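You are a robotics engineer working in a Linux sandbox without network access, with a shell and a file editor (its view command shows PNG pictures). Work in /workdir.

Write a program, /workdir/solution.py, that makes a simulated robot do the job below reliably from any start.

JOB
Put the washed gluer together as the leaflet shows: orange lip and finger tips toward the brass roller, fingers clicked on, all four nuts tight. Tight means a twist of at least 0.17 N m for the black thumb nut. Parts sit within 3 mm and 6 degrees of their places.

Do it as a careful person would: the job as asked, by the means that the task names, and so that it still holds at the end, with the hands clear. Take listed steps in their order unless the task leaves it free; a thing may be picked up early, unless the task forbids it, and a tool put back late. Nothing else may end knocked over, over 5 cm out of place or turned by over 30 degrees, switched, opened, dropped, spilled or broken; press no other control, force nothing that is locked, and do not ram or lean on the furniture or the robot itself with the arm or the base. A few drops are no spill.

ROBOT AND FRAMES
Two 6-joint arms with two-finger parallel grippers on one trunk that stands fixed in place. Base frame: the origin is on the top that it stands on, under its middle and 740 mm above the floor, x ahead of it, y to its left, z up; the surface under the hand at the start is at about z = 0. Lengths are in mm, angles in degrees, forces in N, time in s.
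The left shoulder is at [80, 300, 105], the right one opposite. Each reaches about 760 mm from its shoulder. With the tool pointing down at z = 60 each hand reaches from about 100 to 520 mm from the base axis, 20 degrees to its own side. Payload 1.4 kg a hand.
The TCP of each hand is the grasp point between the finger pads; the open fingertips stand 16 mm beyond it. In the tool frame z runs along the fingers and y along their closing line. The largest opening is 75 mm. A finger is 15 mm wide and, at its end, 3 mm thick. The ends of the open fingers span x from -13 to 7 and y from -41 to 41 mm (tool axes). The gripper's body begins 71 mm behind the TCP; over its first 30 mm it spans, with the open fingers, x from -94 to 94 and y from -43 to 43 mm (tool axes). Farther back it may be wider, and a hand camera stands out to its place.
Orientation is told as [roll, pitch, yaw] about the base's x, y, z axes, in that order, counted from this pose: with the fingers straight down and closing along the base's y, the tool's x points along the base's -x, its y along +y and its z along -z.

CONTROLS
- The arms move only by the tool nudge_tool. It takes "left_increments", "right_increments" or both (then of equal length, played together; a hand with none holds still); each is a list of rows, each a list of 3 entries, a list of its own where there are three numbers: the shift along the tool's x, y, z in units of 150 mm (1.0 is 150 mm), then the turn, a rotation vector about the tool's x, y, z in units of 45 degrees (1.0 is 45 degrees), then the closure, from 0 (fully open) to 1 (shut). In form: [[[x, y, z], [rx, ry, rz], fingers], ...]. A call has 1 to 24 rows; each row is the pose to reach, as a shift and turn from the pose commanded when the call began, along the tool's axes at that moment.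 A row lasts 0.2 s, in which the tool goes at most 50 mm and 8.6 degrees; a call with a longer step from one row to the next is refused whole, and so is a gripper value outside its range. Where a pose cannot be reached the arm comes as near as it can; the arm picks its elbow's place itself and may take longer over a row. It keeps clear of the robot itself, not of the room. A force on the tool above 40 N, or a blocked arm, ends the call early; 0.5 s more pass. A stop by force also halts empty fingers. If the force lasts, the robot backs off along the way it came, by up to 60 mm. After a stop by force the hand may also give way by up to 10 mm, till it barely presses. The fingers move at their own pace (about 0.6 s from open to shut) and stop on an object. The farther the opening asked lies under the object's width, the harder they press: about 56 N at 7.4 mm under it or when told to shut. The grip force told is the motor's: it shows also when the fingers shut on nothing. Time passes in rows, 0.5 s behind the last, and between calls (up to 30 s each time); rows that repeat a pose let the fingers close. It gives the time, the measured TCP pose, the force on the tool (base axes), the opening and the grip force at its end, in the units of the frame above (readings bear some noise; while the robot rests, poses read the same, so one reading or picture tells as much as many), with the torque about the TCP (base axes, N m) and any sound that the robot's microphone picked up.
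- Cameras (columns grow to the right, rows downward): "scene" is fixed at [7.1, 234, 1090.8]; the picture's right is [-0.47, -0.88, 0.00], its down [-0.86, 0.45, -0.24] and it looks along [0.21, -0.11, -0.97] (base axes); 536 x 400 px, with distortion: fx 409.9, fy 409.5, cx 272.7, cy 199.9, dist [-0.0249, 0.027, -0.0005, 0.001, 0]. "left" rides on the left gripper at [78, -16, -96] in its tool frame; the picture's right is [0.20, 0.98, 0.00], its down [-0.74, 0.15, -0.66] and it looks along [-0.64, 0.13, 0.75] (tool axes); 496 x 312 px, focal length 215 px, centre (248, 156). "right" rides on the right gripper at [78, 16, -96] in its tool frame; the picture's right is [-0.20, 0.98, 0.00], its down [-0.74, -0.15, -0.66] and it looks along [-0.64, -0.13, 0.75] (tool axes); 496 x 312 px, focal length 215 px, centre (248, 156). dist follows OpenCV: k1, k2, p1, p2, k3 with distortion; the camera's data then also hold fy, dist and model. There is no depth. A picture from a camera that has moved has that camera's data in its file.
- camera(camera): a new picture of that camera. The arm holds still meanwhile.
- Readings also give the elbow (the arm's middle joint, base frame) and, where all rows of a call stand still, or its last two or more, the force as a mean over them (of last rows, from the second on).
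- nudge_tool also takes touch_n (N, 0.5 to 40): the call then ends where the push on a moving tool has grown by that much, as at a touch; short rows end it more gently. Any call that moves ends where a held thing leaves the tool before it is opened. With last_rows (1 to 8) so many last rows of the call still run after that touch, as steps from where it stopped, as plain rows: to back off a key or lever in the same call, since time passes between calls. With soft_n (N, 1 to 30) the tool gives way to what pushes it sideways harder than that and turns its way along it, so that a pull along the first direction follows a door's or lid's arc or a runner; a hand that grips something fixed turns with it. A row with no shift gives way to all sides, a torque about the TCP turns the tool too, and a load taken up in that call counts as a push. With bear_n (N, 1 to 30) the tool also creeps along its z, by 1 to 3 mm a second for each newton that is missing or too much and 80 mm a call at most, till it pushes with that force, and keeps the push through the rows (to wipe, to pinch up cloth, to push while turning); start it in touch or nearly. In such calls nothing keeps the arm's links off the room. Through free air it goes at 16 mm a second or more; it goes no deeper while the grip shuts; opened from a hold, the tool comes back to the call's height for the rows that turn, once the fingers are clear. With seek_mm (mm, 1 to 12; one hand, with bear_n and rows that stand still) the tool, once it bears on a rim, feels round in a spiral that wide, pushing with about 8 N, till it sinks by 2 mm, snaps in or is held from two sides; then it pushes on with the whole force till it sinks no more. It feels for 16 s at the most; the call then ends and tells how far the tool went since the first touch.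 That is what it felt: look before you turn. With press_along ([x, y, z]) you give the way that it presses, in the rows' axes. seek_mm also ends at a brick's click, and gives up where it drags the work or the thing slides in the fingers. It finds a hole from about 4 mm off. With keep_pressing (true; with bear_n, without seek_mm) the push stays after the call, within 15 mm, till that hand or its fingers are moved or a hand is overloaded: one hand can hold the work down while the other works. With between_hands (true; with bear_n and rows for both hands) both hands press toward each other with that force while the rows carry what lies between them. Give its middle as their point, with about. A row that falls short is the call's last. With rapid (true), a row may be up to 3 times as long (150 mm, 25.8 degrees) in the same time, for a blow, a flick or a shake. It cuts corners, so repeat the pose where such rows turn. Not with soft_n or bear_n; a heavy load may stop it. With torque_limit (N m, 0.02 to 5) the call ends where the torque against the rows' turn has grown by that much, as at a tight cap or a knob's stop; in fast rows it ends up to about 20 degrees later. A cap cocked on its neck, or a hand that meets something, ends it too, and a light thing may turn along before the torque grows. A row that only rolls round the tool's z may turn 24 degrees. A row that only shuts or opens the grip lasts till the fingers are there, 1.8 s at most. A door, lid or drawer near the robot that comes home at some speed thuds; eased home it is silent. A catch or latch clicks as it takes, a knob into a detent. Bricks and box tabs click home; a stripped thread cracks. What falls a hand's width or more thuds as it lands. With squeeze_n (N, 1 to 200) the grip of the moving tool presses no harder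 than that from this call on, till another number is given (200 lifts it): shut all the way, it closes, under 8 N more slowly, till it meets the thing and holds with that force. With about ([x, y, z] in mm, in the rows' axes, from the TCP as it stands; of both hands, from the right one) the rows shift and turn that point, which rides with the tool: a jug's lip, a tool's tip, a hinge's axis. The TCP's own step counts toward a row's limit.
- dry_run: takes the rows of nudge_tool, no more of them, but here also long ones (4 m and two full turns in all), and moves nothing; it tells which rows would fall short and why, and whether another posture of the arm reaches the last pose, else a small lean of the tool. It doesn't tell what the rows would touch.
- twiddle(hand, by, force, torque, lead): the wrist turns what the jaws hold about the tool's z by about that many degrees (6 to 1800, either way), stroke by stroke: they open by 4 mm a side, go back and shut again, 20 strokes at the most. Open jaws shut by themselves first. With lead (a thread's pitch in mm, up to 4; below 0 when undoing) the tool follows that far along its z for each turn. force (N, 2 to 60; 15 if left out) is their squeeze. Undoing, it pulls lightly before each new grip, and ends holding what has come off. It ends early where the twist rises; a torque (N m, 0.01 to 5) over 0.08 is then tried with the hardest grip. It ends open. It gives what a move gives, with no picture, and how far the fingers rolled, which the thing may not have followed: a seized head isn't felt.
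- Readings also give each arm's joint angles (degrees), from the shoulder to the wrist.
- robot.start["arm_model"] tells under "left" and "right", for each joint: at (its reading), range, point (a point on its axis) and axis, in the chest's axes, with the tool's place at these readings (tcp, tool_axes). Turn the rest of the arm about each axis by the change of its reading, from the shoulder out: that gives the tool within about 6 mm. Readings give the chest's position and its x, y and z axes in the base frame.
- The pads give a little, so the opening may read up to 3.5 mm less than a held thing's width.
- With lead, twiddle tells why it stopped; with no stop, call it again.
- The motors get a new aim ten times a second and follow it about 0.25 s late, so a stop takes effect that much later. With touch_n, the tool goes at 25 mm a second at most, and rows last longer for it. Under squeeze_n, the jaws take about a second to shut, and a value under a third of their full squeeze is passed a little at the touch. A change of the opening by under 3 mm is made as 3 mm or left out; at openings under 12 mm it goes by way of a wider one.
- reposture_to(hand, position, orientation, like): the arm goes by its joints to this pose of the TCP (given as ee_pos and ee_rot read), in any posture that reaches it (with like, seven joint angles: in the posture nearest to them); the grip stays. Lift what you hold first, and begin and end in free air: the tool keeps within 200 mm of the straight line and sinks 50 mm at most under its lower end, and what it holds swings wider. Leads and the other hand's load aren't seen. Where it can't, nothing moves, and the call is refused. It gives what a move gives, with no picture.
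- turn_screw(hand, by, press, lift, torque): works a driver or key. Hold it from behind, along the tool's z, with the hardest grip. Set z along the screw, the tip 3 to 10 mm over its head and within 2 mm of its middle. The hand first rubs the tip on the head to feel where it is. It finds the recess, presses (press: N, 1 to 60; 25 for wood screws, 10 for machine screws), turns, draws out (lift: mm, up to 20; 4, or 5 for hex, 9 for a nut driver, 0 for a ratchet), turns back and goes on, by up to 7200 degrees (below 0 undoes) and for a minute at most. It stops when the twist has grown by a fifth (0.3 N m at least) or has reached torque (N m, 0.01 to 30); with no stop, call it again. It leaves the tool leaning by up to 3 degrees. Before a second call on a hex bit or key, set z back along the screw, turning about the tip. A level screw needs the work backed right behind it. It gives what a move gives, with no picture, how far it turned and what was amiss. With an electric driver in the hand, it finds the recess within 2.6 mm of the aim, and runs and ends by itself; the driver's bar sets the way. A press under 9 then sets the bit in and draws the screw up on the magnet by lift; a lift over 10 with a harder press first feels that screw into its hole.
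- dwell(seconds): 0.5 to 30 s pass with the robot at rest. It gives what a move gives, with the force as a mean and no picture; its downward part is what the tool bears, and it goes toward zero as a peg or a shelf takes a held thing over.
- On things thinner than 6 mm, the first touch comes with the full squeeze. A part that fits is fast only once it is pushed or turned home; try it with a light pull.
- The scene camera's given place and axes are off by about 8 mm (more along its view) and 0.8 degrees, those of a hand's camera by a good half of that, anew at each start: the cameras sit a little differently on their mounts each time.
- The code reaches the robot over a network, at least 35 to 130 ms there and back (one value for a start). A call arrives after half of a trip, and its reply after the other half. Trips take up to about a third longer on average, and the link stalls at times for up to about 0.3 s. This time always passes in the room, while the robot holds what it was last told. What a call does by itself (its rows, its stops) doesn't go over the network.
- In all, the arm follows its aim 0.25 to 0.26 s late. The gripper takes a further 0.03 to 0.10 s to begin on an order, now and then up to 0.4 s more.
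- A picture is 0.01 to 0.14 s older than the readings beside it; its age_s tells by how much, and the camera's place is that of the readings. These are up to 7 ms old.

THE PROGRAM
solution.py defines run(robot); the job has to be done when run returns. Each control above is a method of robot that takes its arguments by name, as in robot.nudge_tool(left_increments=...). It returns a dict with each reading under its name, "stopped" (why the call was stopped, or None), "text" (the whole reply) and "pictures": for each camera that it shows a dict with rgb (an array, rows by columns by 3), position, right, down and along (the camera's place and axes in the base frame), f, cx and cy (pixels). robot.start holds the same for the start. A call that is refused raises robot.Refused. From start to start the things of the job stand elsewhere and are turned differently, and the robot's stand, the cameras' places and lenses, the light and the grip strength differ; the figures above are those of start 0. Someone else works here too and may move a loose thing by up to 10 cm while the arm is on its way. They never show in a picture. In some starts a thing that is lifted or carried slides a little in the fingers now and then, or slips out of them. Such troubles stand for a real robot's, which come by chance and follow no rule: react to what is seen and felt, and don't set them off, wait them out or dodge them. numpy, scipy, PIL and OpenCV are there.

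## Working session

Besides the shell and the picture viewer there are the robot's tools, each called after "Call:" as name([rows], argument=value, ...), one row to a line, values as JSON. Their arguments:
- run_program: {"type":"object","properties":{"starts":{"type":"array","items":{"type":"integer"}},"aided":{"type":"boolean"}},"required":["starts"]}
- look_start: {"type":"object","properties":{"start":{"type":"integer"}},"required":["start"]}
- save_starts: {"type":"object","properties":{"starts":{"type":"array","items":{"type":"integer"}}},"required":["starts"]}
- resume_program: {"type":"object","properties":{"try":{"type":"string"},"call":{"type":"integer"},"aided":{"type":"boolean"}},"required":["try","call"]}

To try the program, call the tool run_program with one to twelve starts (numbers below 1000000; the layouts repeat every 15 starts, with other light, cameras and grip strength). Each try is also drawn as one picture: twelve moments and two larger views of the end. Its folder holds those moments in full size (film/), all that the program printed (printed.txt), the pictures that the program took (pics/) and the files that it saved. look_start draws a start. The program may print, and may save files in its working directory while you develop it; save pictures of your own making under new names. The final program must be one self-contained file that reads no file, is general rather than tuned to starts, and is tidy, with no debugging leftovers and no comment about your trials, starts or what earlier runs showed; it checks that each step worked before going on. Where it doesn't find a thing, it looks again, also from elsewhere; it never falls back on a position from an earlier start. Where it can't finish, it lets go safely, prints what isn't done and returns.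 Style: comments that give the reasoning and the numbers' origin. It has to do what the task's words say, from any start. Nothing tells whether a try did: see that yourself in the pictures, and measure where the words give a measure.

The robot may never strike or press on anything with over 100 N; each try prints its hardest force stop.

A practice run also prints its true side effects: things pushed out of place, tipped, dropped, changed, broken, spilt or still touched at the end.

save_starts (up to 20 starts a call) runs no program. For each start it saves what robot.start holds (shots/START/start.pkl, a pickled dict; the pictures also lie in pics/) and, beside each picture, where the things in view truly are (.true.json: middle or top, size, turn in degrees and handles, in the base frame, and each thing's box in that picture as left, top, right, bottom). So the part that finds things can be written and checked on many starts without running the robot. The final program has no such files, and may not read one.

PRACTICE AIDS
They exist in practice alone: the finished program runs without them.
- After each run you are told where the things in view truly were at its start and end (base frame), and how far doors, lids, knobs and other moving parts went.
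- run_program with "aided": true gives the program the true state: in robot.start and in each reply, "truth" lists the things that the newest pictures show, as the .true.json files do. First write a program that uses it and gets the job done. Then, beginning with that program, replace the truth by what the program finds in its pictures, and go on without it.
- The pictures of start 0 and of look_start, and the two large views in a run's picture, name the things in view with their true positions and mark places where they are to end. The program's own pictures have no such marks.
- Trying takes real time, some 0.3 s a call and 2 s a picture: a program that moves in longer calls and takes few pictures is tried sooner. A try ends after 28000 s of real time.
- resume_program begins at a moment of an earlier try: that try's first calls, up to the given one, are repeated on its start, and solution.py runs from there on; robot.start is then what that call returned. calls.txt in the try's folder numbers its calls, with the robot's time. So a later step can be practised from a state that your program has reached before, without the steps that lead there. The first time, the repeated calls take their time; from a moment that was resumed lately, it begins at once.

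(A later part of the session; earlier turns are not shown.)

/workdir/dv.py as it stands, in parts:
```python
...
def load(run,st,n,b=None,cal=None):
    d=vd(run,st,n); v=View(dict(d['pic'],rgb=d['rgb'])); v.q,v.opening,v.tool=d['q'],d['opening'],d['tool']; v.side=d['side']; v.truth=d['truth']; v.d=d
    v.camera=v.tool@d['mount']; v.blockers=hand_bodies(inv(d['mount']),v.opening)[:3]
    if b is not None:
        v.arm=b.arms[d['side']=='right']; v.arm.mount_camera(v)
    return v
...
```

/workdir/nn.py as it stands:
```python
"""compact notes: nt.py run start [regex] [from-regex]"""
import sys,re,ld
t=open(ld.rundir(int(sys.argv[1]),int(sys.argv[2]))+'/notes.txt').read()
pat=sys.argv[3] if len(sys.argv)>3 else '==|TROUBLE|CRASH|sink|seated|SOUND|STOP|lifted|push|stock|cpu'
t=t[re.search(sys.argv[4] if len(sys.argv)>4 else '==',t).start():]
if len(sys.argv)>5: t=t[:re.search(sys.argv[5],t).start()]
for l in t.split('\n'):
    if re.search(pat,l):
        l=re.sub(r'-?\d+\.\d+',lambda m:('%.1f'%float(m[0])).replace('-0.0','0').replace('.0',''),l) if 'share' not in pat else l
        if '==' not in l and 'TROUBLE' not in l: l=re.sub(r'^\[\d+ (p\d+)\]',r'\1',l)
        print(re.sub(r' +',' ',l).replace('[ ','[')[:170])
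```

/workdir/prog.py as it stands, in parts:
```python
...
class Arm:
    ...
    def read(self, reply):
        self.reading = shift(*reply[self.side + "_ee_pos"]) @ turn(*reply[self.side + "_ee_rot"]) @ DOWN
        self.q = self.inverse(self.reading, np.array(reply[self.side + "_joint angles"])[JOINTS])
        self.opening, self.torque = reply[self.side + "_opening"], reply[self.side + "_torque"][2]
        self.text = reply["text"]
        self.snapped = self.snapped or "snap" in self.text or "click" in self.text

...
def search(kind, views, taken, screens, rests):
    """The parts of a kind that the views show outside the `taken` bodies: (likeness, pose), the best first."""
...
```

Call:
run_program(starts=[36,37,38,39,40,41])

```text
start 36: the program ran to its end; ended at 2428 s after 1369 calls; force stops 0; side effects: none; picture: runs/023_start36/film.png
truly, at the start (base frame, mm): bronze bearing middle [227.0, 400.0, 15.0], turned -100.0 degrees; nylon bearing middle [235.0, -351.0, 16.0], turned -98.0 degrees; red cheek cap middle [428.0, 461.0, 5.0], turned -113.0 degrees; bronze bearing middle [128.0, 450.0, 15.0], turned -110.0 degrees; nylon bearing middle [478.0, -227.0, 16.0], turned -64.0 degrees; red cheek cap middle [337.0, -398.0, 5.0], turned -76.0 degrees; steel glue pan middle [178.0, 269.0, 12.0], turned -94.0 degrees; brass glue roller middle [324.0, 315.0, 25.0], turned -90.0 degrees; black rubber roller middle [396.0, 315.0, 25.0], turned -90.0 degrees; orange wiper bar middle [277.0, -195.0, 8.0], turned -95.0 degrees; peg bar middle [352.0, -207.0, 11.0], turned -84.0 degrees; steel feed plate middle [98.0, -108.0, 7.0], turned -93.0 degrees; black thumb nut middle [258.0, 235.0, 7.0], turned -98.0 degrees; black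 thumb nut middle [167.0, 3.0, 7.0], turned -84.0 degrees; black thumb nut middle [222.0, 107.0, 7.0], turned -93.0 degrees; black thumb nut middle [146.0, 58.0, 7.0], turned -80.0 degrees
truly, at the end (base frame, mm): bronze bearing middle [355.0, 150.0, 41.0], turned -90.0 degrees; nylon bearing middle [355.0, 150.0, 72.0], turned 90.0 degrees; red cheek cap middle [355.0, 150.0, 95.0], turned -90.0 degrees; bronze bearing middle [355.0, -30.0, 41.0], turned 90.0 degrees; nylon bearing middle [355.0, -30.0, 72.0], turned -90.0 degrees; red cheek cap middle [354.0, -31.0, 95.0], turned -90.0 degrees; steel glue pan middle [355.0, 61.0, 26.0], turned 90.0 degrees; brass glue roller middle [355.0, 61.0, 46.0], turned 90.0 degrees; black rubber roller middle [355.0, 60.0, 80.0], turned -90.0 degrees; orange wiper bar middle [315.0, 60.0, 49.0], turned -90.0 degrees; peg bar middle [405.0, 60.0, 52.0], turned -90.0 degrees; steel feed plate middle [98.0, -108.0, 7.0], turned -93.0 degrees; black thumb nut middle [327.0, -30.0, 112.0], turned -143.0 degrees; black thumb nut middle [383.0, -30.0, 106.0], turned 172.0 degrees; black thumb nut middle [327.0, 150.0, 106.0], turned -13.0 degrees; black thumb nut middle [383.0, 150.0, 106.0], turned -1.0 degrees
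Stopped (thumb nut: the hand is held up). Not done: thumb nut, feed plate

start 37: the program ran to its end; ended at 2630 s after 1452 calls; force stops 0; side effects: none; picture: runs/023_start37/film.png
truly, at the start (base frame, mm): bronze bearing middle [248.0, 417.0, 15.0], turned -82.0 degrees; nylon bearing middle [237.0, -306.0, 16.0], turned -100.0 degrees; red cheek cap middle [394.0, 479.0, 5.0], turned -65.0 degrees; bronze bearing middle [276.0, 508.0, 15.0], turned -115.0 degrees; nylon bearing middle [429.0, -314.0, 16.0], turned -125.0 degrees; red cheek cap middle [370.0, -378.0, 5.0], turned -79.0 degrees; steel glue pan middle [202.0, 272.0, 12.0], turned -81.0 degrees; brass glue roller middle [324.0, 315.0, 25.0], turned -90.0 degrees; black rubber roller middle [396.0, 315.0, 25.0], turned -90.0 degrees; orange wiper bar middle [276.0, -173.0, 8.0], turned -91.0 degrees; peg bar middle [338.0, -185.0, 11.0], turned -99.0 degrees; steel feed plate middle [155.0, -182.0, 7.0], turned -79.0 degrees; black thumb nut middle [216.0, 164.0, 7.0], turned -84.0 degrees; black thumb nut middle [177.0, 90.0, 7.0], turned -103.0 degrees; black thumb nut middle [221.0, 79.0, 7.0], turned -87.0 degrees; black thumb nut middle [159.0, -22.0, 7.0], turned -78.0 degrees
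truly, at the end (base frame, mm): red cheek cap middle [355.0, 150.0, 95.0], turned -90.0 degrees; bronze bearing middle [355.0, -30.0, 41.0], turned -90.0 degrees; nylon bearing middle [355.0, -30.0, 72.0], turned -90.0 degrees; red cheek cap middle [354.0, -31.0, 95.0], turned -90.0 degrees; steel glue pan middle [355.0, 61.0, 26.0], turned 90.0 degrees; brass glue roller middle [355.0, 59.0, 46.0], turned 90.0 degrees; black rubber roller middle [355.0, 59.0, 80.0], turned 90.0 degrees; orange wiper bar middle [315.0, 60.0, 49.0], turned -90.0 degrees; peg bar middle [405.0, 60.0, 52.0], turned -90.0 degrees; steel feed plate middle [289.0, 60.0, 70.0], turned -90.0 degrees; black thumb nut middle [327.0, -30.0, 106.0], turned -144.0 degrees; black thumb nut middle [327.0, 150.0, 106.0], turned -70.0 degrees; black thumb nut middle [383.0, 150.0, 106.0], turned -14.0 degrees; black thumb nut middle [383.0, -30.0, 106.0], turned -134.0 degrees; brass stripper finger middle [392.0, 60.0, 64.0], turned -89.0 degrees; brass stripper finger middle [392.0, 104.0, 64.0], turned -90.0 degrees
The gluer is put together.

start 38: the program ran to its end; ended at 2525 s after 1382 calls; force stops 0; side effects: none; picture: runs/023_start38/film.png
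truly, at the start (base frame, mm): bronze bearing middle [184.0, 416.0, 15.0], turned -67.0 degrees; nylon bearing middle [279.0, -364.0, 16.0], turned -104.0 degrees; red cheek cap middle [304.0, 494.0, 5.0], turned -105.0 degrees; nylon bearing middle [425.0, -308.0, 16.0], turned -92.0 degrees; red cheek cap middle [161.0, -344.0, 5.0], turned -122.0 degrees; steel glue pan middle [203.0, 287.0, 12.0], turned -87.0 degrees; brass glue roller middle [324.0, 315.0, 25.0], turned -90.0 degrees; black rubber roller middle [396.0, 315.0, 25.0], turned -90.0 degrees; orange wiper bar middle [295.0, -178.0, 8.0], turned -100.0 degrees; peg bar middle [366.0, -205.0, 11.0], turned -97.0 degrees; steel feed plate middle [158.0, -146.0, 7.0], turned -81.0 degrees; black thumb nut middle [208.0, 167.0, 7.0], turned -63.0 degrees; black thumb nut middle [195.0, 87.0, 7.0], turned -122.0 degrees; black thumb nut middle [219.0, 38.0, 7.0], turned -89.0 degrees; black thumb nut middle [146.0, 61.0, 7.0], turned -84.0 degrees; brass stripper finger middle [439.0, -110.0, 7.0], turned 20.0 degrees
truly, at the end (base frame, mm): bronze bearing middle [355.0, -30.0, 41.0], turned 90.0 degrees; red cheek cap middle [354.0, 150.0, 95.0], turned -90.0 degrees; nylon bearing middle [355.0, -30.0, 72.0], turned -90.0 degrees; red cheek cap middle [355.0, -31.0, 95.0], turned -90.0 degrees; steel glue pan middle [355.0, 59.0, 26.0], turned 90.0 degrees; brass glue roller middle [355.0, 61.0, 46.0], turned 90.0 degrees; black rubber roller middle [355.0, 60.0, 80.0], turned -90.0 degrees; orange wiper bar middle [316.0, 61.0, 49.0], turned -90.0 degrees; peg bar middle [405.0, 60.0, 52.0], turned -90.0 degrees; steel feed plate middle [289.0, 60.0, 70.0], turned -90.0 degrees; black thumb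 nut middle [327.0, -30.0, 106.0], turned -33.0 degrees; black thumb nut middle [327.0, 150.0, 106.0], turned -93.0 degrees; black thumb nut middle [383.0, -30.0, 106.0], turned -147.0 degrees; black thumb nut middle [383.0, 150.0, 106.0], turned -4.0 degrees; brass stripper finger middle [392.0, 60.0, 64.0], turned -90.0 degrees; brass stripper finger middle [392.0, 16.0, 64.0], turned -90.0 degrees
The gluer is put together.

start 39: the program ran to its end; ended at 2488 s after 1414 calls; force stops 0; side effects: none; picture: runs/023_start39/film.png
truly, at the start (base frame, mm): bronze bearing middle [145.0, 412.0, 15.0], turned -74.0 degrees; nylon bearing middle [267.0, -333.0, 16.0], turned -80.0 degrees; red cheek cap middle [429.0, 490.0, 5.0], turned -76.0 degrees; bronze bearing middle [222.0, 430.0, 15.0], turned -88.0 degrees; nylon bearing middle [396.0, -264.0, 16.0], turned -101.0 degrees; red cheek cap middle [192.0, -362.0, 5.0], turned -122.0 degrees; steel glue pan middle [203.0, 287.0, 12.0], turned -98.0 degrees; brass glue roller middle [324.0, 315.0, 25.0], turned -90.0 degrees; black rubber roller middle [396.0, 315.0, 25.0], turned -90.0 degrees; orange wiper bar middle [291.0, -188.0, 8.0], turned -95.0 degrees; peg bar middle [348.0, -185.0, 11.0], turned -89.0 degrees; steel feed plate middle [165.0, -184.0, 7.0], turned -87.0 degrees; black thumb nut middle [148.0, 90.0, 7.0], turned -87.0 degrees; black thumb nut middle [226.0, 155.0, 7.0], turned -94.0 degrees; black thumb nut middle [191.0, 21.0, 7.0], turned -85.0 degrees; black thumb nut middle [214.0, -33.0, 7.0], turned -79.0 degrees
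truly, at the end (base frame, mm): bronze bearing middle [355.0, -30.0, 41.0], turned 90.0 degrees; red cheek cap middle [355.0, 151.0, 95.0], turned -90.0 degrees; nylon bearing middle [355.0, -30.0, 72.0], turned -90.0 degrees; red cheek cap middle [354.0, -31.0, 95.0], turned -90.0 degrees; steel glue pan middle [355.0, 61.0, 26.0], turned 90.0 degrees; brass glue roller middle [355.0, 61.0, 46.0], turned 90.0 degrees; black rubber roller middle [354.0, 60.0, 80.0], turned 90.0 degrees; orange wiper bar middle [316.0, 60.0, 49.0], turned -90.0 degrees; peg bar middle [405.0, 60.0, 52.0], turned -90.0 degrees; steel feed plate middle [289.0, 60.0, 70.0], turned -90.0 degrees; black thumb nut middle [383.0, 150.0, 106.0], turned -57.0 degrees; black thumb nut middle [327.0, -30.0, 106.0], turned -155.0 degrees; black thumb nut middle [327.0, 150.0, 106.0], turned -56.0 degrees; black thumb nut middle [383.0, -30.0, 106.0], turned -133.0 degrees; brass stripper finger middle [393.0, 104.0, 64.0], turned -90.0 degrees; brass stripper finger middle [393.0, 16.0, 64.0], turned -90.0 degrees
The gluer is put together.

start 40: the program ran to its end; ended at 2344 s after 1353 calls; force stops 0; side effects: none; picture: runs/023_start40/film.png
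truly, at the start (base frame, mm): bronze bearing middle [142.0, 409.0, 15.0], turned -100.0 degrees; nylon bearing middle [329.0, -345.0, 16.0], turned -114.0 degrees; red cheek cap middle [291.0, 498.0, 5.0], turned -104.0 degrees; bronze bearing middle [244.0, 450.0, 15.0], turned -87.0 degrees; nylon bearing middle [470.0, -350.0, 16.0], turned -91.0 degrees; red cheek cap middle [197.0, -346.0, 5.0], turned -83.0 degrees; steel glue pan middle [202.0, 298.0, 12.0], turned -84.0 degrees; brass glue roller middle [324.0, 315.0, 25.0], turned -90.0 degrees; black rubber roller middle [396.0, 315.0, 25.0], turned -90.0 degrees; orange wiper bar middle [312.0, -184.0, 8.0], turned -88.0 degrees; peg bar middle [379.0, -208.0, 11.0], turned -91.0 degrees; steel feed plate middle [233.0, -197.0, 17.0], turned -88.0 degrees; black thumb nut middle [192.0, 171.0, 7.0], turned -78.0 degrees; black thumb nut middle [179.0, 104.0, 7.0], turned -74.0 degrees; black thumb nut middle [170.0, 34.0, 7.0], turned -70.0 degrees; black thumb nut middle [217.0, -59.0, 7.0], turned -103.0 degrees
truly, at the end (base frame, mm): bronze bearing middle [355.0, -30.0, 41.0], turned -90.0 degrees; red cheek cap middle [355.0, 151.0, 95.0], turned -90.0 degrees; nylon bearing middle [355.0, -30.0, 72.0], turned -90.0 degrees; red cheek cap middle [354.0, -30.0, 95.0], turned 90.0 degrees; steel glue pan middle [355.0, 61.0, 26.0], turned 90.0 degrees; brass glue roller middle [355.0, 61.0, 46.0], turned 90.0 degrees; black rubber roller middle [355.0, 60.0, 80.0], turned 90.0 degrees; orange wiper bar middle [316.0, 60.0, 49.0], turned -90.0 degrees; peg bar middle [405.0, 60.0, 52.0], turned -90.0 degrees; steel feed plate middle [289.0, 60.0, 70.0], turned -90.0 degrees; black thumb nut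 middle [327.0, -30.0, 106.0], turned -140.0 degrees; black thumb nut middle [327.0, 150.0, 106.0], turned -51.0 degrees; black thumb nut middle [383.0, 150.0, 106.0], turned -40.0 degrees; black thumb nut middle [383.0, -30.0, 106.0], turned -164.0 degrees; brass stripper finger middle [393.0, 16.0, 64.0], turned -90.0 degrees; brass stripper finger middle [393.0, 104.0, 64.0], turned -90.0 degrees
The gluer is put together.

start 41: the program ran to its end; ended at 2539 s after 1454 calls; force stops 0; side effects: none; picture: runs/023_start41/film.png
truly, at the start (base frame, mm): nylon bearing middle [319.0, -331.0, 16.0], turned -89.0 degrees; red cheek cap middle [286.0, 482.0, 5.0], turned -64.0 degrees; bronze bearing middle [143.0, 456.0, 15.0], turned -111.0 degrees; nylon bearing middle [460.0, -340.0, 16.0], turned -76.0 degrees; red cheek cap middle [335.0, -380.0, 5.0], turned -109.0 degrees; steel glue pan middle [205.0, 289.0, 12.0], turned -95.0 degrees; brass glue roller middle [324.0, 315.0, 25.0], turned -90.0 degrees; black rubber roller middle [396.0, 315.0, 25.0], turned -90.0 degrees; orange wiper bar middle [317.0, -206.0, 8.0], turned -91.0 degrees; peg bar middle [369.0, -189.0, 11.0], turned -85.0 degrees; steel feed plate middle [227.0, -191.0, 17.0], turned -96.0 degrees; black thumb nut middle [225.0, 179.0, 7.0], turned -108.0 degrees; black thumb nut middle [170.0, 107.0, 7.0], turned -70.0 degrees; black thumb nut middle [196.0, 45.0, 7.0], turned -93.0 degrees; black thumb nut middle [198.0, -6.0, 7.0], turned -91.0 degrees; brass stripper finger middle [416.0, -106.0, 7.0], turned 10.0 degrees
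truly, at the end (base frame, mm): red cheek cap middle [354.0, 149.0, 95.0], turned -90.0 degrees; bronze bearing middle [355.0, -30.0, 41.0], turned 90.0 degrees; nylon bearing middle [355.0, -30.0, 72.0], turned -90.0 degrees; red cheek cap middle [354.0, -31.0, 95.0], turned -90.0 degrees; steel glue pan middle [355.0, 60.0, 26.0], turned 90.0 degrees; brass glue roller middle [354.0, 61.0, 46.0], turned 90.0 degrees; black rubber roller middle [355.0, 60.0, 80.0], turned 90.0 degrees; orange wiper bar middle [316.0, 60.0, 49.0], turned -90.0 degrees; peg bar middle [405.0, 59.0, 52.0], turned -90.0 degrees; steel feed plate middle [289.0, 60.0, 70.0], turned -90.0 degrees; black thumb nut middle [327.0, -30.0, 106.0], turned -169.0 degrees; black thumb nut middle [383.0, 150.0, 106.0], turned -55.0 degrees; black thumb nut middle [327.0, 150.0, 106.0], turned -67.0 degrees; black thumb nut middle [383.0, -30.0, 106.0], turned -151.0 degrees; brass stripper finger middle [393.0, 104.0, 64.0], turned -91.0 degrees; brass stripper finger middle [393.0, 59.0, 65.0], turned -89.0 degrees
The gluer is put together.
```

```bash
cd /workdir; python3 ss.py 23 36 | tail -12 | cut -c1-250; python3 nn.py 23 36 '.' 'step 2 ' | grep -v "held\|frame" | head -50
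```

```text
p174 thumb nut l14 f85 s4.3 in89:5.6
p180 turn nut l7 | the hand is held up
p180 turn nut l7 f85 | the hand is held up
p181 turn nut l7 | the hand is held up
p181 turn nut l7 f84 | the hand is held up
p182 turn nut l7 | the hand is held up
p182 turn nut l7 f86 | the hand is held up
p183 turn nut l7 | the hand is held up
p183 turn nut l7 f84 | the hand is held up
p184 turn nut l7 | the hand is held up
p184 turn nut l7 f82 | the hand is held up
p185 turn nut l7 | the hand is held up
step 2 clock 2109.8
[1193 p174] == thumb nut ('left', (0, 0, 2), 45, 14) True [310.7 -24.7 99.8 0. 0. -43.5 ]
p175 lying 0.9 0.9 130 [-1.9 1.4 0.2 0 -0.1 0]
p175 go 3 [-0.7 -0.1 -0.8] -0.2 [0 0 0 0 0. 0]
p176 lying 0.9 0.9 130 [-0.9 0 0.4 -0. 0. 0]
p176 at grasp [-0.7 -0.2 1.1]
p176 closed 23 [-0.7 -0.1 0.3 ] 56
p176 go 1 [-0.6 -0.1 -0.6 ] 0.2 [-0.1 0 0 0 -0. 0]
p176 lifted 0.2 23
p177 go 0 [0.1 -0.2 -0.7] 0.2 [-0.1 0 0 0 0. 0. ]
p178 line up [0.5 1.5 -1.3 0.4 -0.3 0.2]
p178 go 0 [0.3 0.1 -0.2] 0.2 [-0.1 -0. 0 0 0 -0. ]
p179 line up [0.7 1.6 -0.4 0.1 0 0.2]
p179 go 4 [0.8 -0.2 2.5] 0 [0 0. 0 0.1 0 0]
p179 sink -0.3,0.2,11.2 -0.8,-0.2,10.3 -0.8,0,10 0.2,0.2,4.7 0.5,0.9,5 0.4,0.4,4.5 0.5,0.7,4.3
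p179 released [0.1 0.2 1.2]
p180 fitted 0.9 130 5.6
[1231 p180] == turn nut ('left', (0, 0, 3.5), 0, 7) True
p180 go 4 [4.1 -5.7 0.2] 0.2 [0. 0.1 0.1 1.5 -0.1 -0.1]
[1240 p180] == turn nut ('left', (0, 0, 3.5), 0, 7) True
p180 go 4 [4.5 -4.4 -2.1] 0.4 [0 -0.1 0.2 1.5 0.1 -0.1]
[1256 p181] == turn nut ('left', (0, 0, 3.5), 0, 7) True
p181 go 4 [4.9 -4.2 1.4] 0.3 [0.1 0.1 -0.1 1.5 0 -0.1]
[1265 p181] == turn nut ('left', (0, 0, 3.5), 0, 7) True
p181 go 4 [4.4 -5.3 0.6 ] 0.5 [0 0 0.1 1.5 0.1 -0.1]
[1281 p182] == turn nut ('left', (0, 0, 3.5), 0, 7) True
p182 go 4 [4.4 -4.3 -2.7] 0.8 [0.1 0 0.1 1.5 0.1 0]
[1290 p182] == turn nut ('left', (0, 0, 3.5), 0, 7) True
p182 go 4 [5.1 -6.1 0.4] 0.7 [0 0.2 -0.2 1.5 0.1 0]
[1306 p183] == turn nut ('left', (0, 0, 3.5), 0, 7) True
p183 go 4 [5.3 -6 1.7] 0.5 [0 0.1 -0.1 1.5 0 -0.1]
[1315 p183] == turn nut ('left', (0, 0, 3.5), 0, 7) True
p183 go 4 [3.8 -5.2 0.2] -0.2 [0 0.1 0 1.5 0 0.1]
[1331 p184] == turn nut ('left', (0, 0, 3.5), 0, 7) True
p184 go 4 [5.3 -5.3 0.1 ] 0.1 [0 0.1 0. 1.5 -0.1 -0.1]
[1340 p184] == turn nut ('left', (0, 0, 3.5), 0, 7) True
p184 go 4 [4 -4.9 0.4 ] 0.1 [0 -0.1 0.1 1.5 0.1 0.1]
[1356 p185] == turn nut ('left', (0, 0, 3.5), 0, 7) True
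p185 go 4 [4.7 -6.9 0.3] 0.4 [-0.1 0.1 -0.1 1.5 0 -0.1]
p185 cpu 163.3 real 3294.2 clock 2427.5
```

```bash
cd /workdir && python3 - <<'E'
import re
t=open('runs/023_start36/replies.txt').read()
B=re.split(r'\n(?=#\d+ )',t)
print(B[1234][:1200])
for b in B[1228:1257]:
    m=re.search(r'left_joint angles: (.*)',b); f=re.search(r'left_wrist_force: (.*)',b); p=re.search(r'left_ee_pos: (.*)',b); tq=re.search(r'left_torque: (.*)',b)
    print(b.split('\n')[0][:40], m and m[1], f and f[1], tq and tq[1])
E
python3 - <<'E'
import pickle,numpy as np
d=pickle.load(open('/workdir/runs/023_start36/state/02.pkl','rb')); a=d['arms'][0]; print(a['limits'],a['offsets'])
E
```

```text
#1235 nudge_tool clock: 2190.0
left_ee_pos: [325.4, -52.5, 148.5]
left_ee_rot: [-7.8, -6.7, 36.8]
left_wrist_force: [-1.1, 1.3, -2.6]
left_torque: [-0.14, -0.12, 0.02]
left_opening: 33.1
left_finger_force: 0.1
left_joint angles: [49.7, 33.5, 0.0, 55.3, 83.0, 96.2, 85.6]
left_elbow: [167.0, 174.0, 324.9]
right_ee_pos: [317.9, -368.8, 184.0]
right_ee_rot: [-0.9, -15.9, -17.6]
right_wrist_force: [-0.3, -0.1, 0.4]
right_torque: [0.01, -0.01, 0.01]
right_opening: 30.0
right_finger_force: 0.0
right_joint angles: [-14.4, -4.7, 0.0, 94.9, 73.9, 91.7, 3.1]
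right_elbow: [59.2, -300.1, 368.0]
left joints allow a turn about the tool's z of: [20.0, -30.0]
chest position: [-0.1, -0.1, 104.8]
chest axes: [[1.0, 0.0, 0.0], [0.0, 1.0, 0.0], [0.0, 0.0, 1.0]]
#1229 nudge_tool clock: 2180.6 [53.0, 28.6, 0.0, 66.0, 69.8, 100.2, 51.6] [0.9, -0.6, 0.5] [0.0, -0.03, -0.01]
#1230 nudge_tool clock: 2182.2 [53.0, 29.9, 0.0, 57.9, 76.4, 100.2, 51.5] [-1.0, 2.3, -1.8] [-0.04, -0.06, 0.04]
#1231 camera  None None None
#1232 dry_run every row is in reach None None None
#1233 nudge_tool clock: 2186.4 [49.8, 32.9, 0.0, 55.0, 82.8, 96.2, 85.5] [3.9, -5.0, 2.5] [-0.04, 0.0, -0.01]
#1234 nudge_tool clock: 2187.6 [49.8, 33.1, 0.0, 55.0, 83.0, 96.2, 85.5] [-2.3, 1.8, -0.2] [-0.09, -0.13, 0.02]
#1235 nudge_tool clock: 2190.0 [49.7, 33.5, 0.0, 55.3, 83.0, 96.2, 85.6] [-1.1, 1.3, -2.6] [-0.14, -0.12, 0.02]
#1236 nudge_tool clock: 2192.2 [49.8, 33.5, 0.0, 54.6, 83.1, 96.3, 85.5] [0.8, 0.8, -0.4] [-0.19, -0.12, 0.01]
#1237 nudge_tool clock: 2194.4 [49.7, 33.2, 0.0, 54.5, 83.1, 96.2, 85.8] [4.7, -6.1, 1.9] [-0.09, -0.15, -0.05]
#1238 nudge_tool clock: 2196.7 [49.8, 33.5, 0.0, 54.8, 83.2, 96.2, 85.6] [-4.1, 6.1, -5.3] [-0.32, -0.23, 0.03]
#1239 nudge_tool clock: 2198.9 [49.9, 33.4, 0.0, 54.8, 83.2, 96.3, 85.7] [-3.2, 3.2, -1.8] [-0.22, -0.19, 0.01]
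#1240 nudge_tool clock: 2199.9 [49.9, 33.5, 0.0, 54.5, 82.7, 96.3, 85.7] [0.8, -1.8, 2.5] [0.01, 0.0, 0.05]
#1241 dry_run every row is in reach None None None
#1242 nudge_tool clock: 2202.2 [50.0, 31.0, 0.0, 55.6, 82.2, 96.2, 85.7] [7.5, -7.5, 5.3] [0.06, 0.1, -0.05]
#1243 reposture_to clock: 2203.0 [49.7, 31.0, 0.0, 55.8, 82.1, 96.1, 85.6] [1.0, -1.8, 1.1] [0.07, -0.01, 0.02]
#1244 nudge_tool clock: 2204.2 [49.6, 32.8, 0.0, 55.5, 82.8, 96.1, 85.6] [-2.6, 2.8, -0.6] [-0.04, -0.02, 0.02]
#1245 nudge_tool clock: 2205.4 [49.8, 32.8, 0.0, 55.5, 82.9, 96.1, 85.6] [-1.0, 1.3, 0.0] [-0.12, -0.05, -0.03]
#1246 nudge_tool clock: 2207.8 [49.8, 33.3, 0.0, 54.6, 82.9, 96.4, 85.6] [0.3, -0.6, 1.0] [-0.12, -0.09, 0.02]
#1247 nudge_tool clock: 2210.1 [49.7, 33.6, 0.0, 54.9, 83.1, 96.1, 85.7] [-3.5, 3.8, -3.7] [-0.19, -0.17, -0.01]
#1248 nudge_tool clock: 2212.3 [49.6, 33.3, 0.0, 55.3, 83.2, 96.0, 85.6] [3.8, -4.3, 0.2] [-0.21, -0.22, 0.02]
#1249 nudge_tool clock: 2214.5 [49.8, 33.3, 0.0, 54.4, 83.1, 96.0, 85.6] [1.0, -1.5, -0.2] [-0.21, -0.16, 0.02]
#1250 nudge_tool clock: 2216.7 [49.8, 33.5, 0.0, 55.1, 83.2, 96.3, 85.6] [-1.1, 1.8, -1.3] [-0.19, -0.19, 0.02]
#1251 nudge_tool clock: 2217.7 [49.8, 33.7, 0.0, 54.7, 82.7, 96.5, 85.7] [-0.6, -0.5, -0.6] [-0.01, -0.05, -0.01]
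#1252 dry_run every row is in reach None None None
#1253 nudge_tool clock: 2219.1 [49.6, 31.2, 0.0, 56.1, 82.1, 96.2, 85.7] [0.1, -1.8, 0.1] [0.03, 0.0, 0.0]
#1254 reposture_to clock: 2219.9 [49.7, 31.2, 0.0, 56.1, 82.1, 96.3, 85.7] [0.4, -1.2, 0.8] [0.04, -0.01, 0.01]
#1255 nudge_tool clock: 2224.3 [42.2, 9.0, 0.0, 82.1, 73.1, 89.4, 0.5] [1.4, -1.4, 1.5] [0.02, 0.03, 0.02]
#1256 camera  None None None
#1257 dry_run every row is in reach None None None
[[-148.  173.]
 [ -88.  118.]
 [  39.  175.]
 [ -88.   88.]
 [   2.  178.]
 [-118.  118.]] [-1.06345884  0.22634198  0.95962007  5.06836583 -0.07294963  0.66743857]
```

```bash
cd /workdir && F='\||SLID|WIDE|( s[-0-9.]+.*){2}|glue|f[0-6]\d|P\d+-|in[0-7]\d' python3 ss.py 23 36 37 38 39 40 41 | grep -v "held up" | cut -c1-170; grep -c CAUGHT runs/023_*/notes.txt; python3 nn.py 23 37 'back|idle' '== turn' | head -16 | cut -c1-100
```

```text
--- 36
p33 glue pan l0 f79 s1.0 in82:0.7
p75 brass fin r14 f87 s5.5 F3.4 s0.6 P19+ in67:0.5
p87 brass fin l7 f86 SLID(0,1,3) s3.9 F0.5 P19+ in84:0.3
p111 nylon bea l0 | it is not where it was
p124 nylon bea r7 f79 s-1.5 in79:-0.3
--- 37
p33 glue pan l0 f80 s0.3 in76:0.8
p40 bronze be l7 f84 s-0.4 in75:0.4
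p47 bronze be l14 f77 s0.8 in77:0.0
p55 brass rol l7 f87 SLID(4,4,-2) s0.4 in88:-0.8
p79 brass fin r21 f85 s4.7 F0.3 P22+ in79:0.1
p102 brass fin l7 f88 s0.2 P19+ in77:0.3
p120 nylon bea r14 f85 s-1.3 in78:-0.1
p127 black rol l7 | the held thing left the tool
p134 black rol l7 f90 s0.1 in67:0.8
p147 red cap r14 f82 s19.1 s19.1 s19.3 s18.8 s-0.8 in84:-1.6
p190 feed plat r14 f81 SLID(-0,3,-0) s-1.2 in89:-1.8
--- 38
p33 glue pan l0 f85 in73:1.0
p51 bronze be r7 f81 SLID(2,3,-2) s-0.5 in82:-0.1
p79 brass fin r14 f89 s0.2 P22+ in79:0.2
p86 brass fin r21 f85 s4.0 F0.5 P19+ in78:0.5
p116 nylon bea r7 f74 SLID(2,1,-3) s0.1 in83:-0.0
p123 black rol l0 f95 in64:-0.5
p160 turn nut l0 f94 in92:6.5 idle6/170 | the held thing left the tool
p161 turn nut l0 f90 in93:0.7 idle5/170 | the held thing left the tool
--- 39
p32 glue pan l0 f92 s0.9 in70:0.3
p65 wiper bar r7 f89 SLID(2,4,0) s-1.5 in94:-0.5
p79 brass fin r14 f88 s5.3 F5.2 s4.9 s-0.2 P22+ in93:0.5
p123 black rol l7 f91 s-0.4 in78:4.8 in92:-0.7
p180 feed plat r7 f81 SLID(-1,4,-0) s-0.1 in93:-2.1
--- 40
p32 glue pan l0 f88 SLID(0,3,0) in69:0.8
p86 brass fin l7 f91 s5.1 F1.9 s0.9 P16+ in94:-0.1
p162 thumb nut r14 f79 s12.0 s11.8 s11.2 s11.3 s10.6 s6.1 in99:6.4
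p183 feed plat r7 f92 SLID(-1,5,-1) s-1.2 in95:-0.8
--- 41
p33 glue pan l0 f82 s0.7 in74:0.8
p80 brass fin r14 f86 s4.6 F4.7 s4.3 s4.3 F1.6 s0.2 P22+ in73:0.3
p92 brass fin l7 f88 SLID(-0,1,5) s5.1 F5.4 s4.9 s4.8 F1.5 s0.8 P31- in83:2.0
p105 brass fin l7 f87 SLID(-0,2,3) s4.6 F1.3 s0.3 P19+ in81:1.9
p182 feed plat r7 f85 SLID(-0,3,-0) s-0.1 in66:1.2
runs/023_start36/notes.txt:0
runs/023_start37/notes.txt:0
runs/023_start38/notes.txt:0
runs/023_start39/notes.txt:0
runs/023_start40/notes.txt:0
runs/023_start41/notes.txt:0
p164 idle 0.1 170
p164 back [0.3 -1.2 -0.3] [0.3 -1.2 -0.3] [0.2 0.3 -0.3 0.2 0 0]
p164 back [0.5 -0.3 -1.1] [0.5 -0.3 -1.1] [-0.1 0.2 -0.1 -0.1 -0.2 -0.1]
p164 back [0.7 -1.9 -1.1] [1.6 -0.6 -1.4] [-0.1 0.3 -0.1 -0.3 -0.2 0]
p164 back [0.2 -0.4 -0.2] [0.2 -0.4 -0.2] [0.1 -0.1 0.2 -0.4 0 -0.2]
p164 back [-0.6 1.4 0.5] [0 0.4 0.1] [-0.1 -0.2 0.2 -0.2 -0.1 -0.2]
p164 back [-0.6 -1.2 -1.5] [0.7 -0. -0.6] [0 0.2 -0.1 0. 0.1 0.3]
p164 back [2.5 0.9 1.6] [0.6 0 0.2] [0 0 -0.1 -0.1 0.1 -0.1]
p164 back [0.7 0.2 0.5] [0.7 0.2 0.5] [-0.1 -0.1 0 -0.2 -0.1 -0.2]
p164 back [-0.8 -1.2 0.5] [-0.2 0.7 -0.1] [0 -0.1 0.1 0 0.1 0.2]
p164 back [-1.1 -0.2 -0.8] [-1.1 -0.2 -0.8] [0.1 -0.1 0.3 -0.1 -0. 0]
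p164 back [-0.4 -0.1 -0.5] [-0.4 -0.1 -0.5] [0. -0.3 0.5 -0.4 -0.1 0.1]
p164 back [0.1 2.5 -0.7] [0.8 1.2 0.4 ] [-0.2 0.1 -0.2 0.2 0.1 0]
p164 back [0 -0.7 -0.6 ] [0 -0.7 -0.6 ] [0.1 -0.2 0.4 -0.4 0 0.1]
p164 back [-0.3 0 -0.9] [-0.3 0 -0.9] [0 -0.1 0.4 -0.3 0 -0.1]
p172 idle 0.1 170
```

```bash
cd /workdir && python3 nn.py 23 41 'held|line up|sink|feel|push|pegs|fitted|released|closed' 'p92\] ==' 'p101\] ==' | cut -c1-120 | head -40;  python3 nn.py 23 38 'stroke|TROUB|idle|fitted' 'p160\] ==' 'step 4' | cut -c1-150 | tail -14; python3 - <<'E'
import re
t=open('runs/023_start41/notes.txt').read()
n=int(re.search(r'\[(\d+) p\d+\]   push 31',t)[1])
B=re.split(r'\n(?=#\d+ )',open('runs/023_start41/replies.txt').read())
for b in B[n-11:n+1]:
    print(b.split('\n')[0][:30],*[re.search(k+r': (.*)',b)[1] for k in ('left_ee_pos','left_ee_rot','left_wrist_force')],[l for l in b.split('\n') if 'heard' in l])
E
```

```text
p94 closed 13 [0.2 -0.5 -0.3] 57.3
p95 held SLID 81/91 [-0.3 -0.1 1.3 0 4.9 -0.2 ]
p96 held 90/93 [0.1 0.1 0 0 -0.6 0]
p97 held 91/92 [0.1 0.2 0 0 -0.8 0.2]
p97 pegs 0.9 209 [0.3 0 0.1 0 -1.1 -0. ]
p97 line up [0.6 0.3 -1.3 0.1 0.8 -0.2]
p98 held 84/86 [0.1 0.2 0 -0. -1.1 0.1]
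p98 pegs 0.9 195 [0.3 0.1 0.1 0 -1.1 -0.1]
p98 line up [0.6 1.5 -2.7 0.4 1.1 0.2]
p99 held 86/87 [0.1 0.2 0 0 -0.8 0.1]
p99 pegs 0.9 196 [0.2 0.1 0.1 0 -1.2 -0.1]
p99 line up [0.9 -0.9 1.6 0 0 0.1]
p99 sink -0.2,-0.2,5.3 -0.3,-0.3,5.2 -0.5,-0.5,5.1 -0.2,0.2,5.1
p99 feel -1.6,-1.1,5.6 0.5,0.5,5.4 -1,-1.4,5.6 0.1,-0.1,5.4
p99 sink 0,-0.3,5.3 -0.3,-0.6,5.3 -0.4,-0.7,4.9
p100 held 91/91 [0.1 0.2 0 0 -1 0.1]
p100 pegs 0.9 195 [0.3 0 0.1 -0.1 -1.1 0]
p100 line up [0.1 0.3 -0.7 0.1 1.2 0.1 ]
p100 sink -0.8,-0.2,4.8 -0.6,0.1,5.2 -0.9,-0.3,4.8 -0.1,0.6,4.8
p100 feel -1.7,-0.7,5.2 2.2,0.5,1.5
p100 sink 1.3,-1.2,0.8
p100 push 31 False
p100 released [0.8 -0.5 1.4]
p101 pegs 0.9 194 [0.2 0.1 0.2 -0.1 -1.1 0]
p101 fitted 0.8 183 2
#483 nudge_tool clock: 762.1 [408.8, 66.0, 77.4] [3.5, -9.8, -4.8] [-2.9, 1.0, -2.0] []
#484 nudge_tool clock: 763.5 [407.5, 64.6, 76.4] [2.9, -10.8, -5.0] [3.9, -2.2, 3.9] []
#485 nudge_tool clock: 764.4 [407.3, 65.6, 75.2] [3.1, -10.6, -5.0] [-0.4, 0.2, 6.7] []
#486 nudge_tool clock: 765.4 [407.2, 66.1, 74.8] [3.0, -10.7, -4.9] [1.4, -1.5, 9.4] []
#487 nudge_tool clock: 766.4 [407.3, 66.0, 74.6] [3.0, -10.8, -5.0] [-1.2, 0.8, 11.0] []
#488 nudge_tool clock: 767.4 [407.0, 65.9, 74.3] [3.1, -10.9, -5.0] [1.5, -1.1, 16.1] []
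#489 nudge_tool clock: 768.4 [407.0, 66.5, 74.0] [3.1, -10.7, -4.9] [-0.7, 0.9, 18.2] []
#490 nudge_tool clock: 769.4 [406.8, 66.7, 73.8] [3.1, -10.8, -5.0] [-0.1, -1.4, 21.0] []
#491 nudge_tool clock: 770.4 [406.7, 66.7, 73.7] [3.3, -10.5, -5.0] [-2.5, 0.3, 21.6] []
#492 nudge_tool clock: 771.4 [405.2, 67.6, 71.9] [3.5, -10.2, -5.1] [0.1, -1.6, 26.8] []
#493 nudge_tool clock: 772.4 [405.1, 68.2, 69.4] [3.7, -9.9, -5.1] [0.3, 0.1, 27.3] []
#494 nudge_tool clock: 773.1 [405.1, 68.2, 69.4] [3.7, -9.9, -5.1] [0.1, -0.3, 27.8] []Traceback (most recent call last):
  File "/workdir/nn.py", line 6, in <module>
    if len(sys.argv)>5: t=t[:re.search(sys.argv[5],t).start()]
                             ^^^^^^^^^^^^^^^^^^^^^^^^^^^^^^
AttributeError: 'NoneType' object has no attribute 'start'
```

```bash
cd /workdir && python3 nn.py 23 38 'stroke|TROUB|idle|fitted|==' 'p160\] ==' 'p16\d\] == thumb' | cut -c1-150 | tail -16; python3 - <<'E'
import re
t=open('runs/023_start38/notes.txt').read()
B=re.split(r'\n(?=#\d+ )',open('runs/023_start38/replies.txt').read())
for m in re.finditer(r'\[(\d+) p\d+\] TROUBLE',t):
  n=int(m[1])
  for b in B[n-5:n]:
    print(b.split('\n')[0][:60],*[re.search(k+r': (.*)',b)[1] for k in ('left_ee_pos','left_ee_rot','left_torque','left_opening','left_finger_force')])
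E
grep -h "stroke 200" runs/023_*/notes.txt | cut -d' ' -f7- | tr '\n' '|'
```

```text
p161 stroke 30 1.7 0 -1 4
p161 stroke 30 1.3 2 -1 0
p161 stroke 30 0.8 1 0 4
p161 stroke 30 0.3 3 -4 1
p161 stroke 30 0 1 3 8
[983 p161] TROUBLE stopped in row 9 (left hand): the held thing left the tool; the commanded pose is now the measured one
[985 p161] == turn nut ('left', (0, 0, 3.5), 0, 0) True
p162 fitted 0.9 118 0.7
p162 idle 0.1 170
[1002 p162] TROUBLE stopped in row 7 (left hand): the held thing left the tool; the commanded pose is now the measured one
[1007 p163] == turn nut ('left', (0, 0, 3.5), 0, 0) True
p164 fitted 0.9 119 0.7
p164 idle 0.1 170
p164 stroke 30 0.3 11 29
p164 stroke 200 0.3 43 37
p165 fitted 0.9 119 0.6
#979 nudge_tool clock: 1710.0 [329.1, 148.1, 121.1] [-2.0, 1.9, 93.9] [-0.1, 0.0, -0.06] 33.6 0.0
#980 nudge_tool clock: 1711.1 [329.4, 149.3, 121.5] [-2.0, 2.1, 94.0] [0.0, 0.02, -0.02] 33.6 0.0
#981 nudge_tool clock: 1712.7 [330.0, 149.5, 122.0] [-2.3, 2.2, 94.0] [0.03, 0.07, 0.03] 23.1 28.2
#982 nudge_tool clock: 1715.2 [329.2, 146.5, 119.1] [-3.2, -0.6, 35.5] [0.17, 0.18, 0.15] 23.7 32.2
#983 nudge_tool clock: 1718.3 [339.9, 137.9, 118.3] [-1.1, -6.9, -26.0] [-0.12, -0.01, -0.08] 0.0 0.3
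#998 nudge_tool clock: 1746.9 [320.9, 144.2, 117.9] [0.7, -2.7, -75.9] [0.01, 0.02, -0.02] 33.0 0.0
#999 nudge_tool clock: 1752.2 [329.4, 150.1, 121.4] [-2.1, 2.2, 94.0] [0.03, 0.02, -0.05] 33.0 0.0
#1000 nudge_tool clock: 1753.8 [329.4, 150.3, 121.2] [-2.1, 2.0, 94.2] [-0.08, 0.12, 0.01] 23.1 25.3
#1001 nudge_tool clock: 1756.4 [333.6, 148.4, 119.4] [-3.1, -1.9, 35.1] [0.1, -0.09, 0.16] 23.1 25.0
#1002 nudge_tool clock: 1758.6 [341.7, 138.6, 118.7] [-2.5, -6.2, -7.9] [-0.07, -0.07, -0.06] 0.0 44.5
0.0 43 39|0.0 35 43|0.7 -1 4 6 -4 3 -11 8 4 9|0.0 44 45|0.0 46 41|0.0 33 38|0.0 45 29 21 21 55|0.0 22 38 47|0.0 41 31|0.3 43 37|0.0 22 40 43|0.0 12 14 39 48|0.0 34 53|0.0 33 46|0.0 24 14 32 32|0.0 18 50 47|0.0 28 39 54|0.0 21 45 58|0.0 40 71|0.0 39 46|0.0 26 53 69|0.0 15 4 31 29 70|2.8 7 7 9 2 10 10 3 7 8|0.9 5 2 10 7 9 12 7 10 8|0.0 18 50 48|0.0 22 34 48|
```

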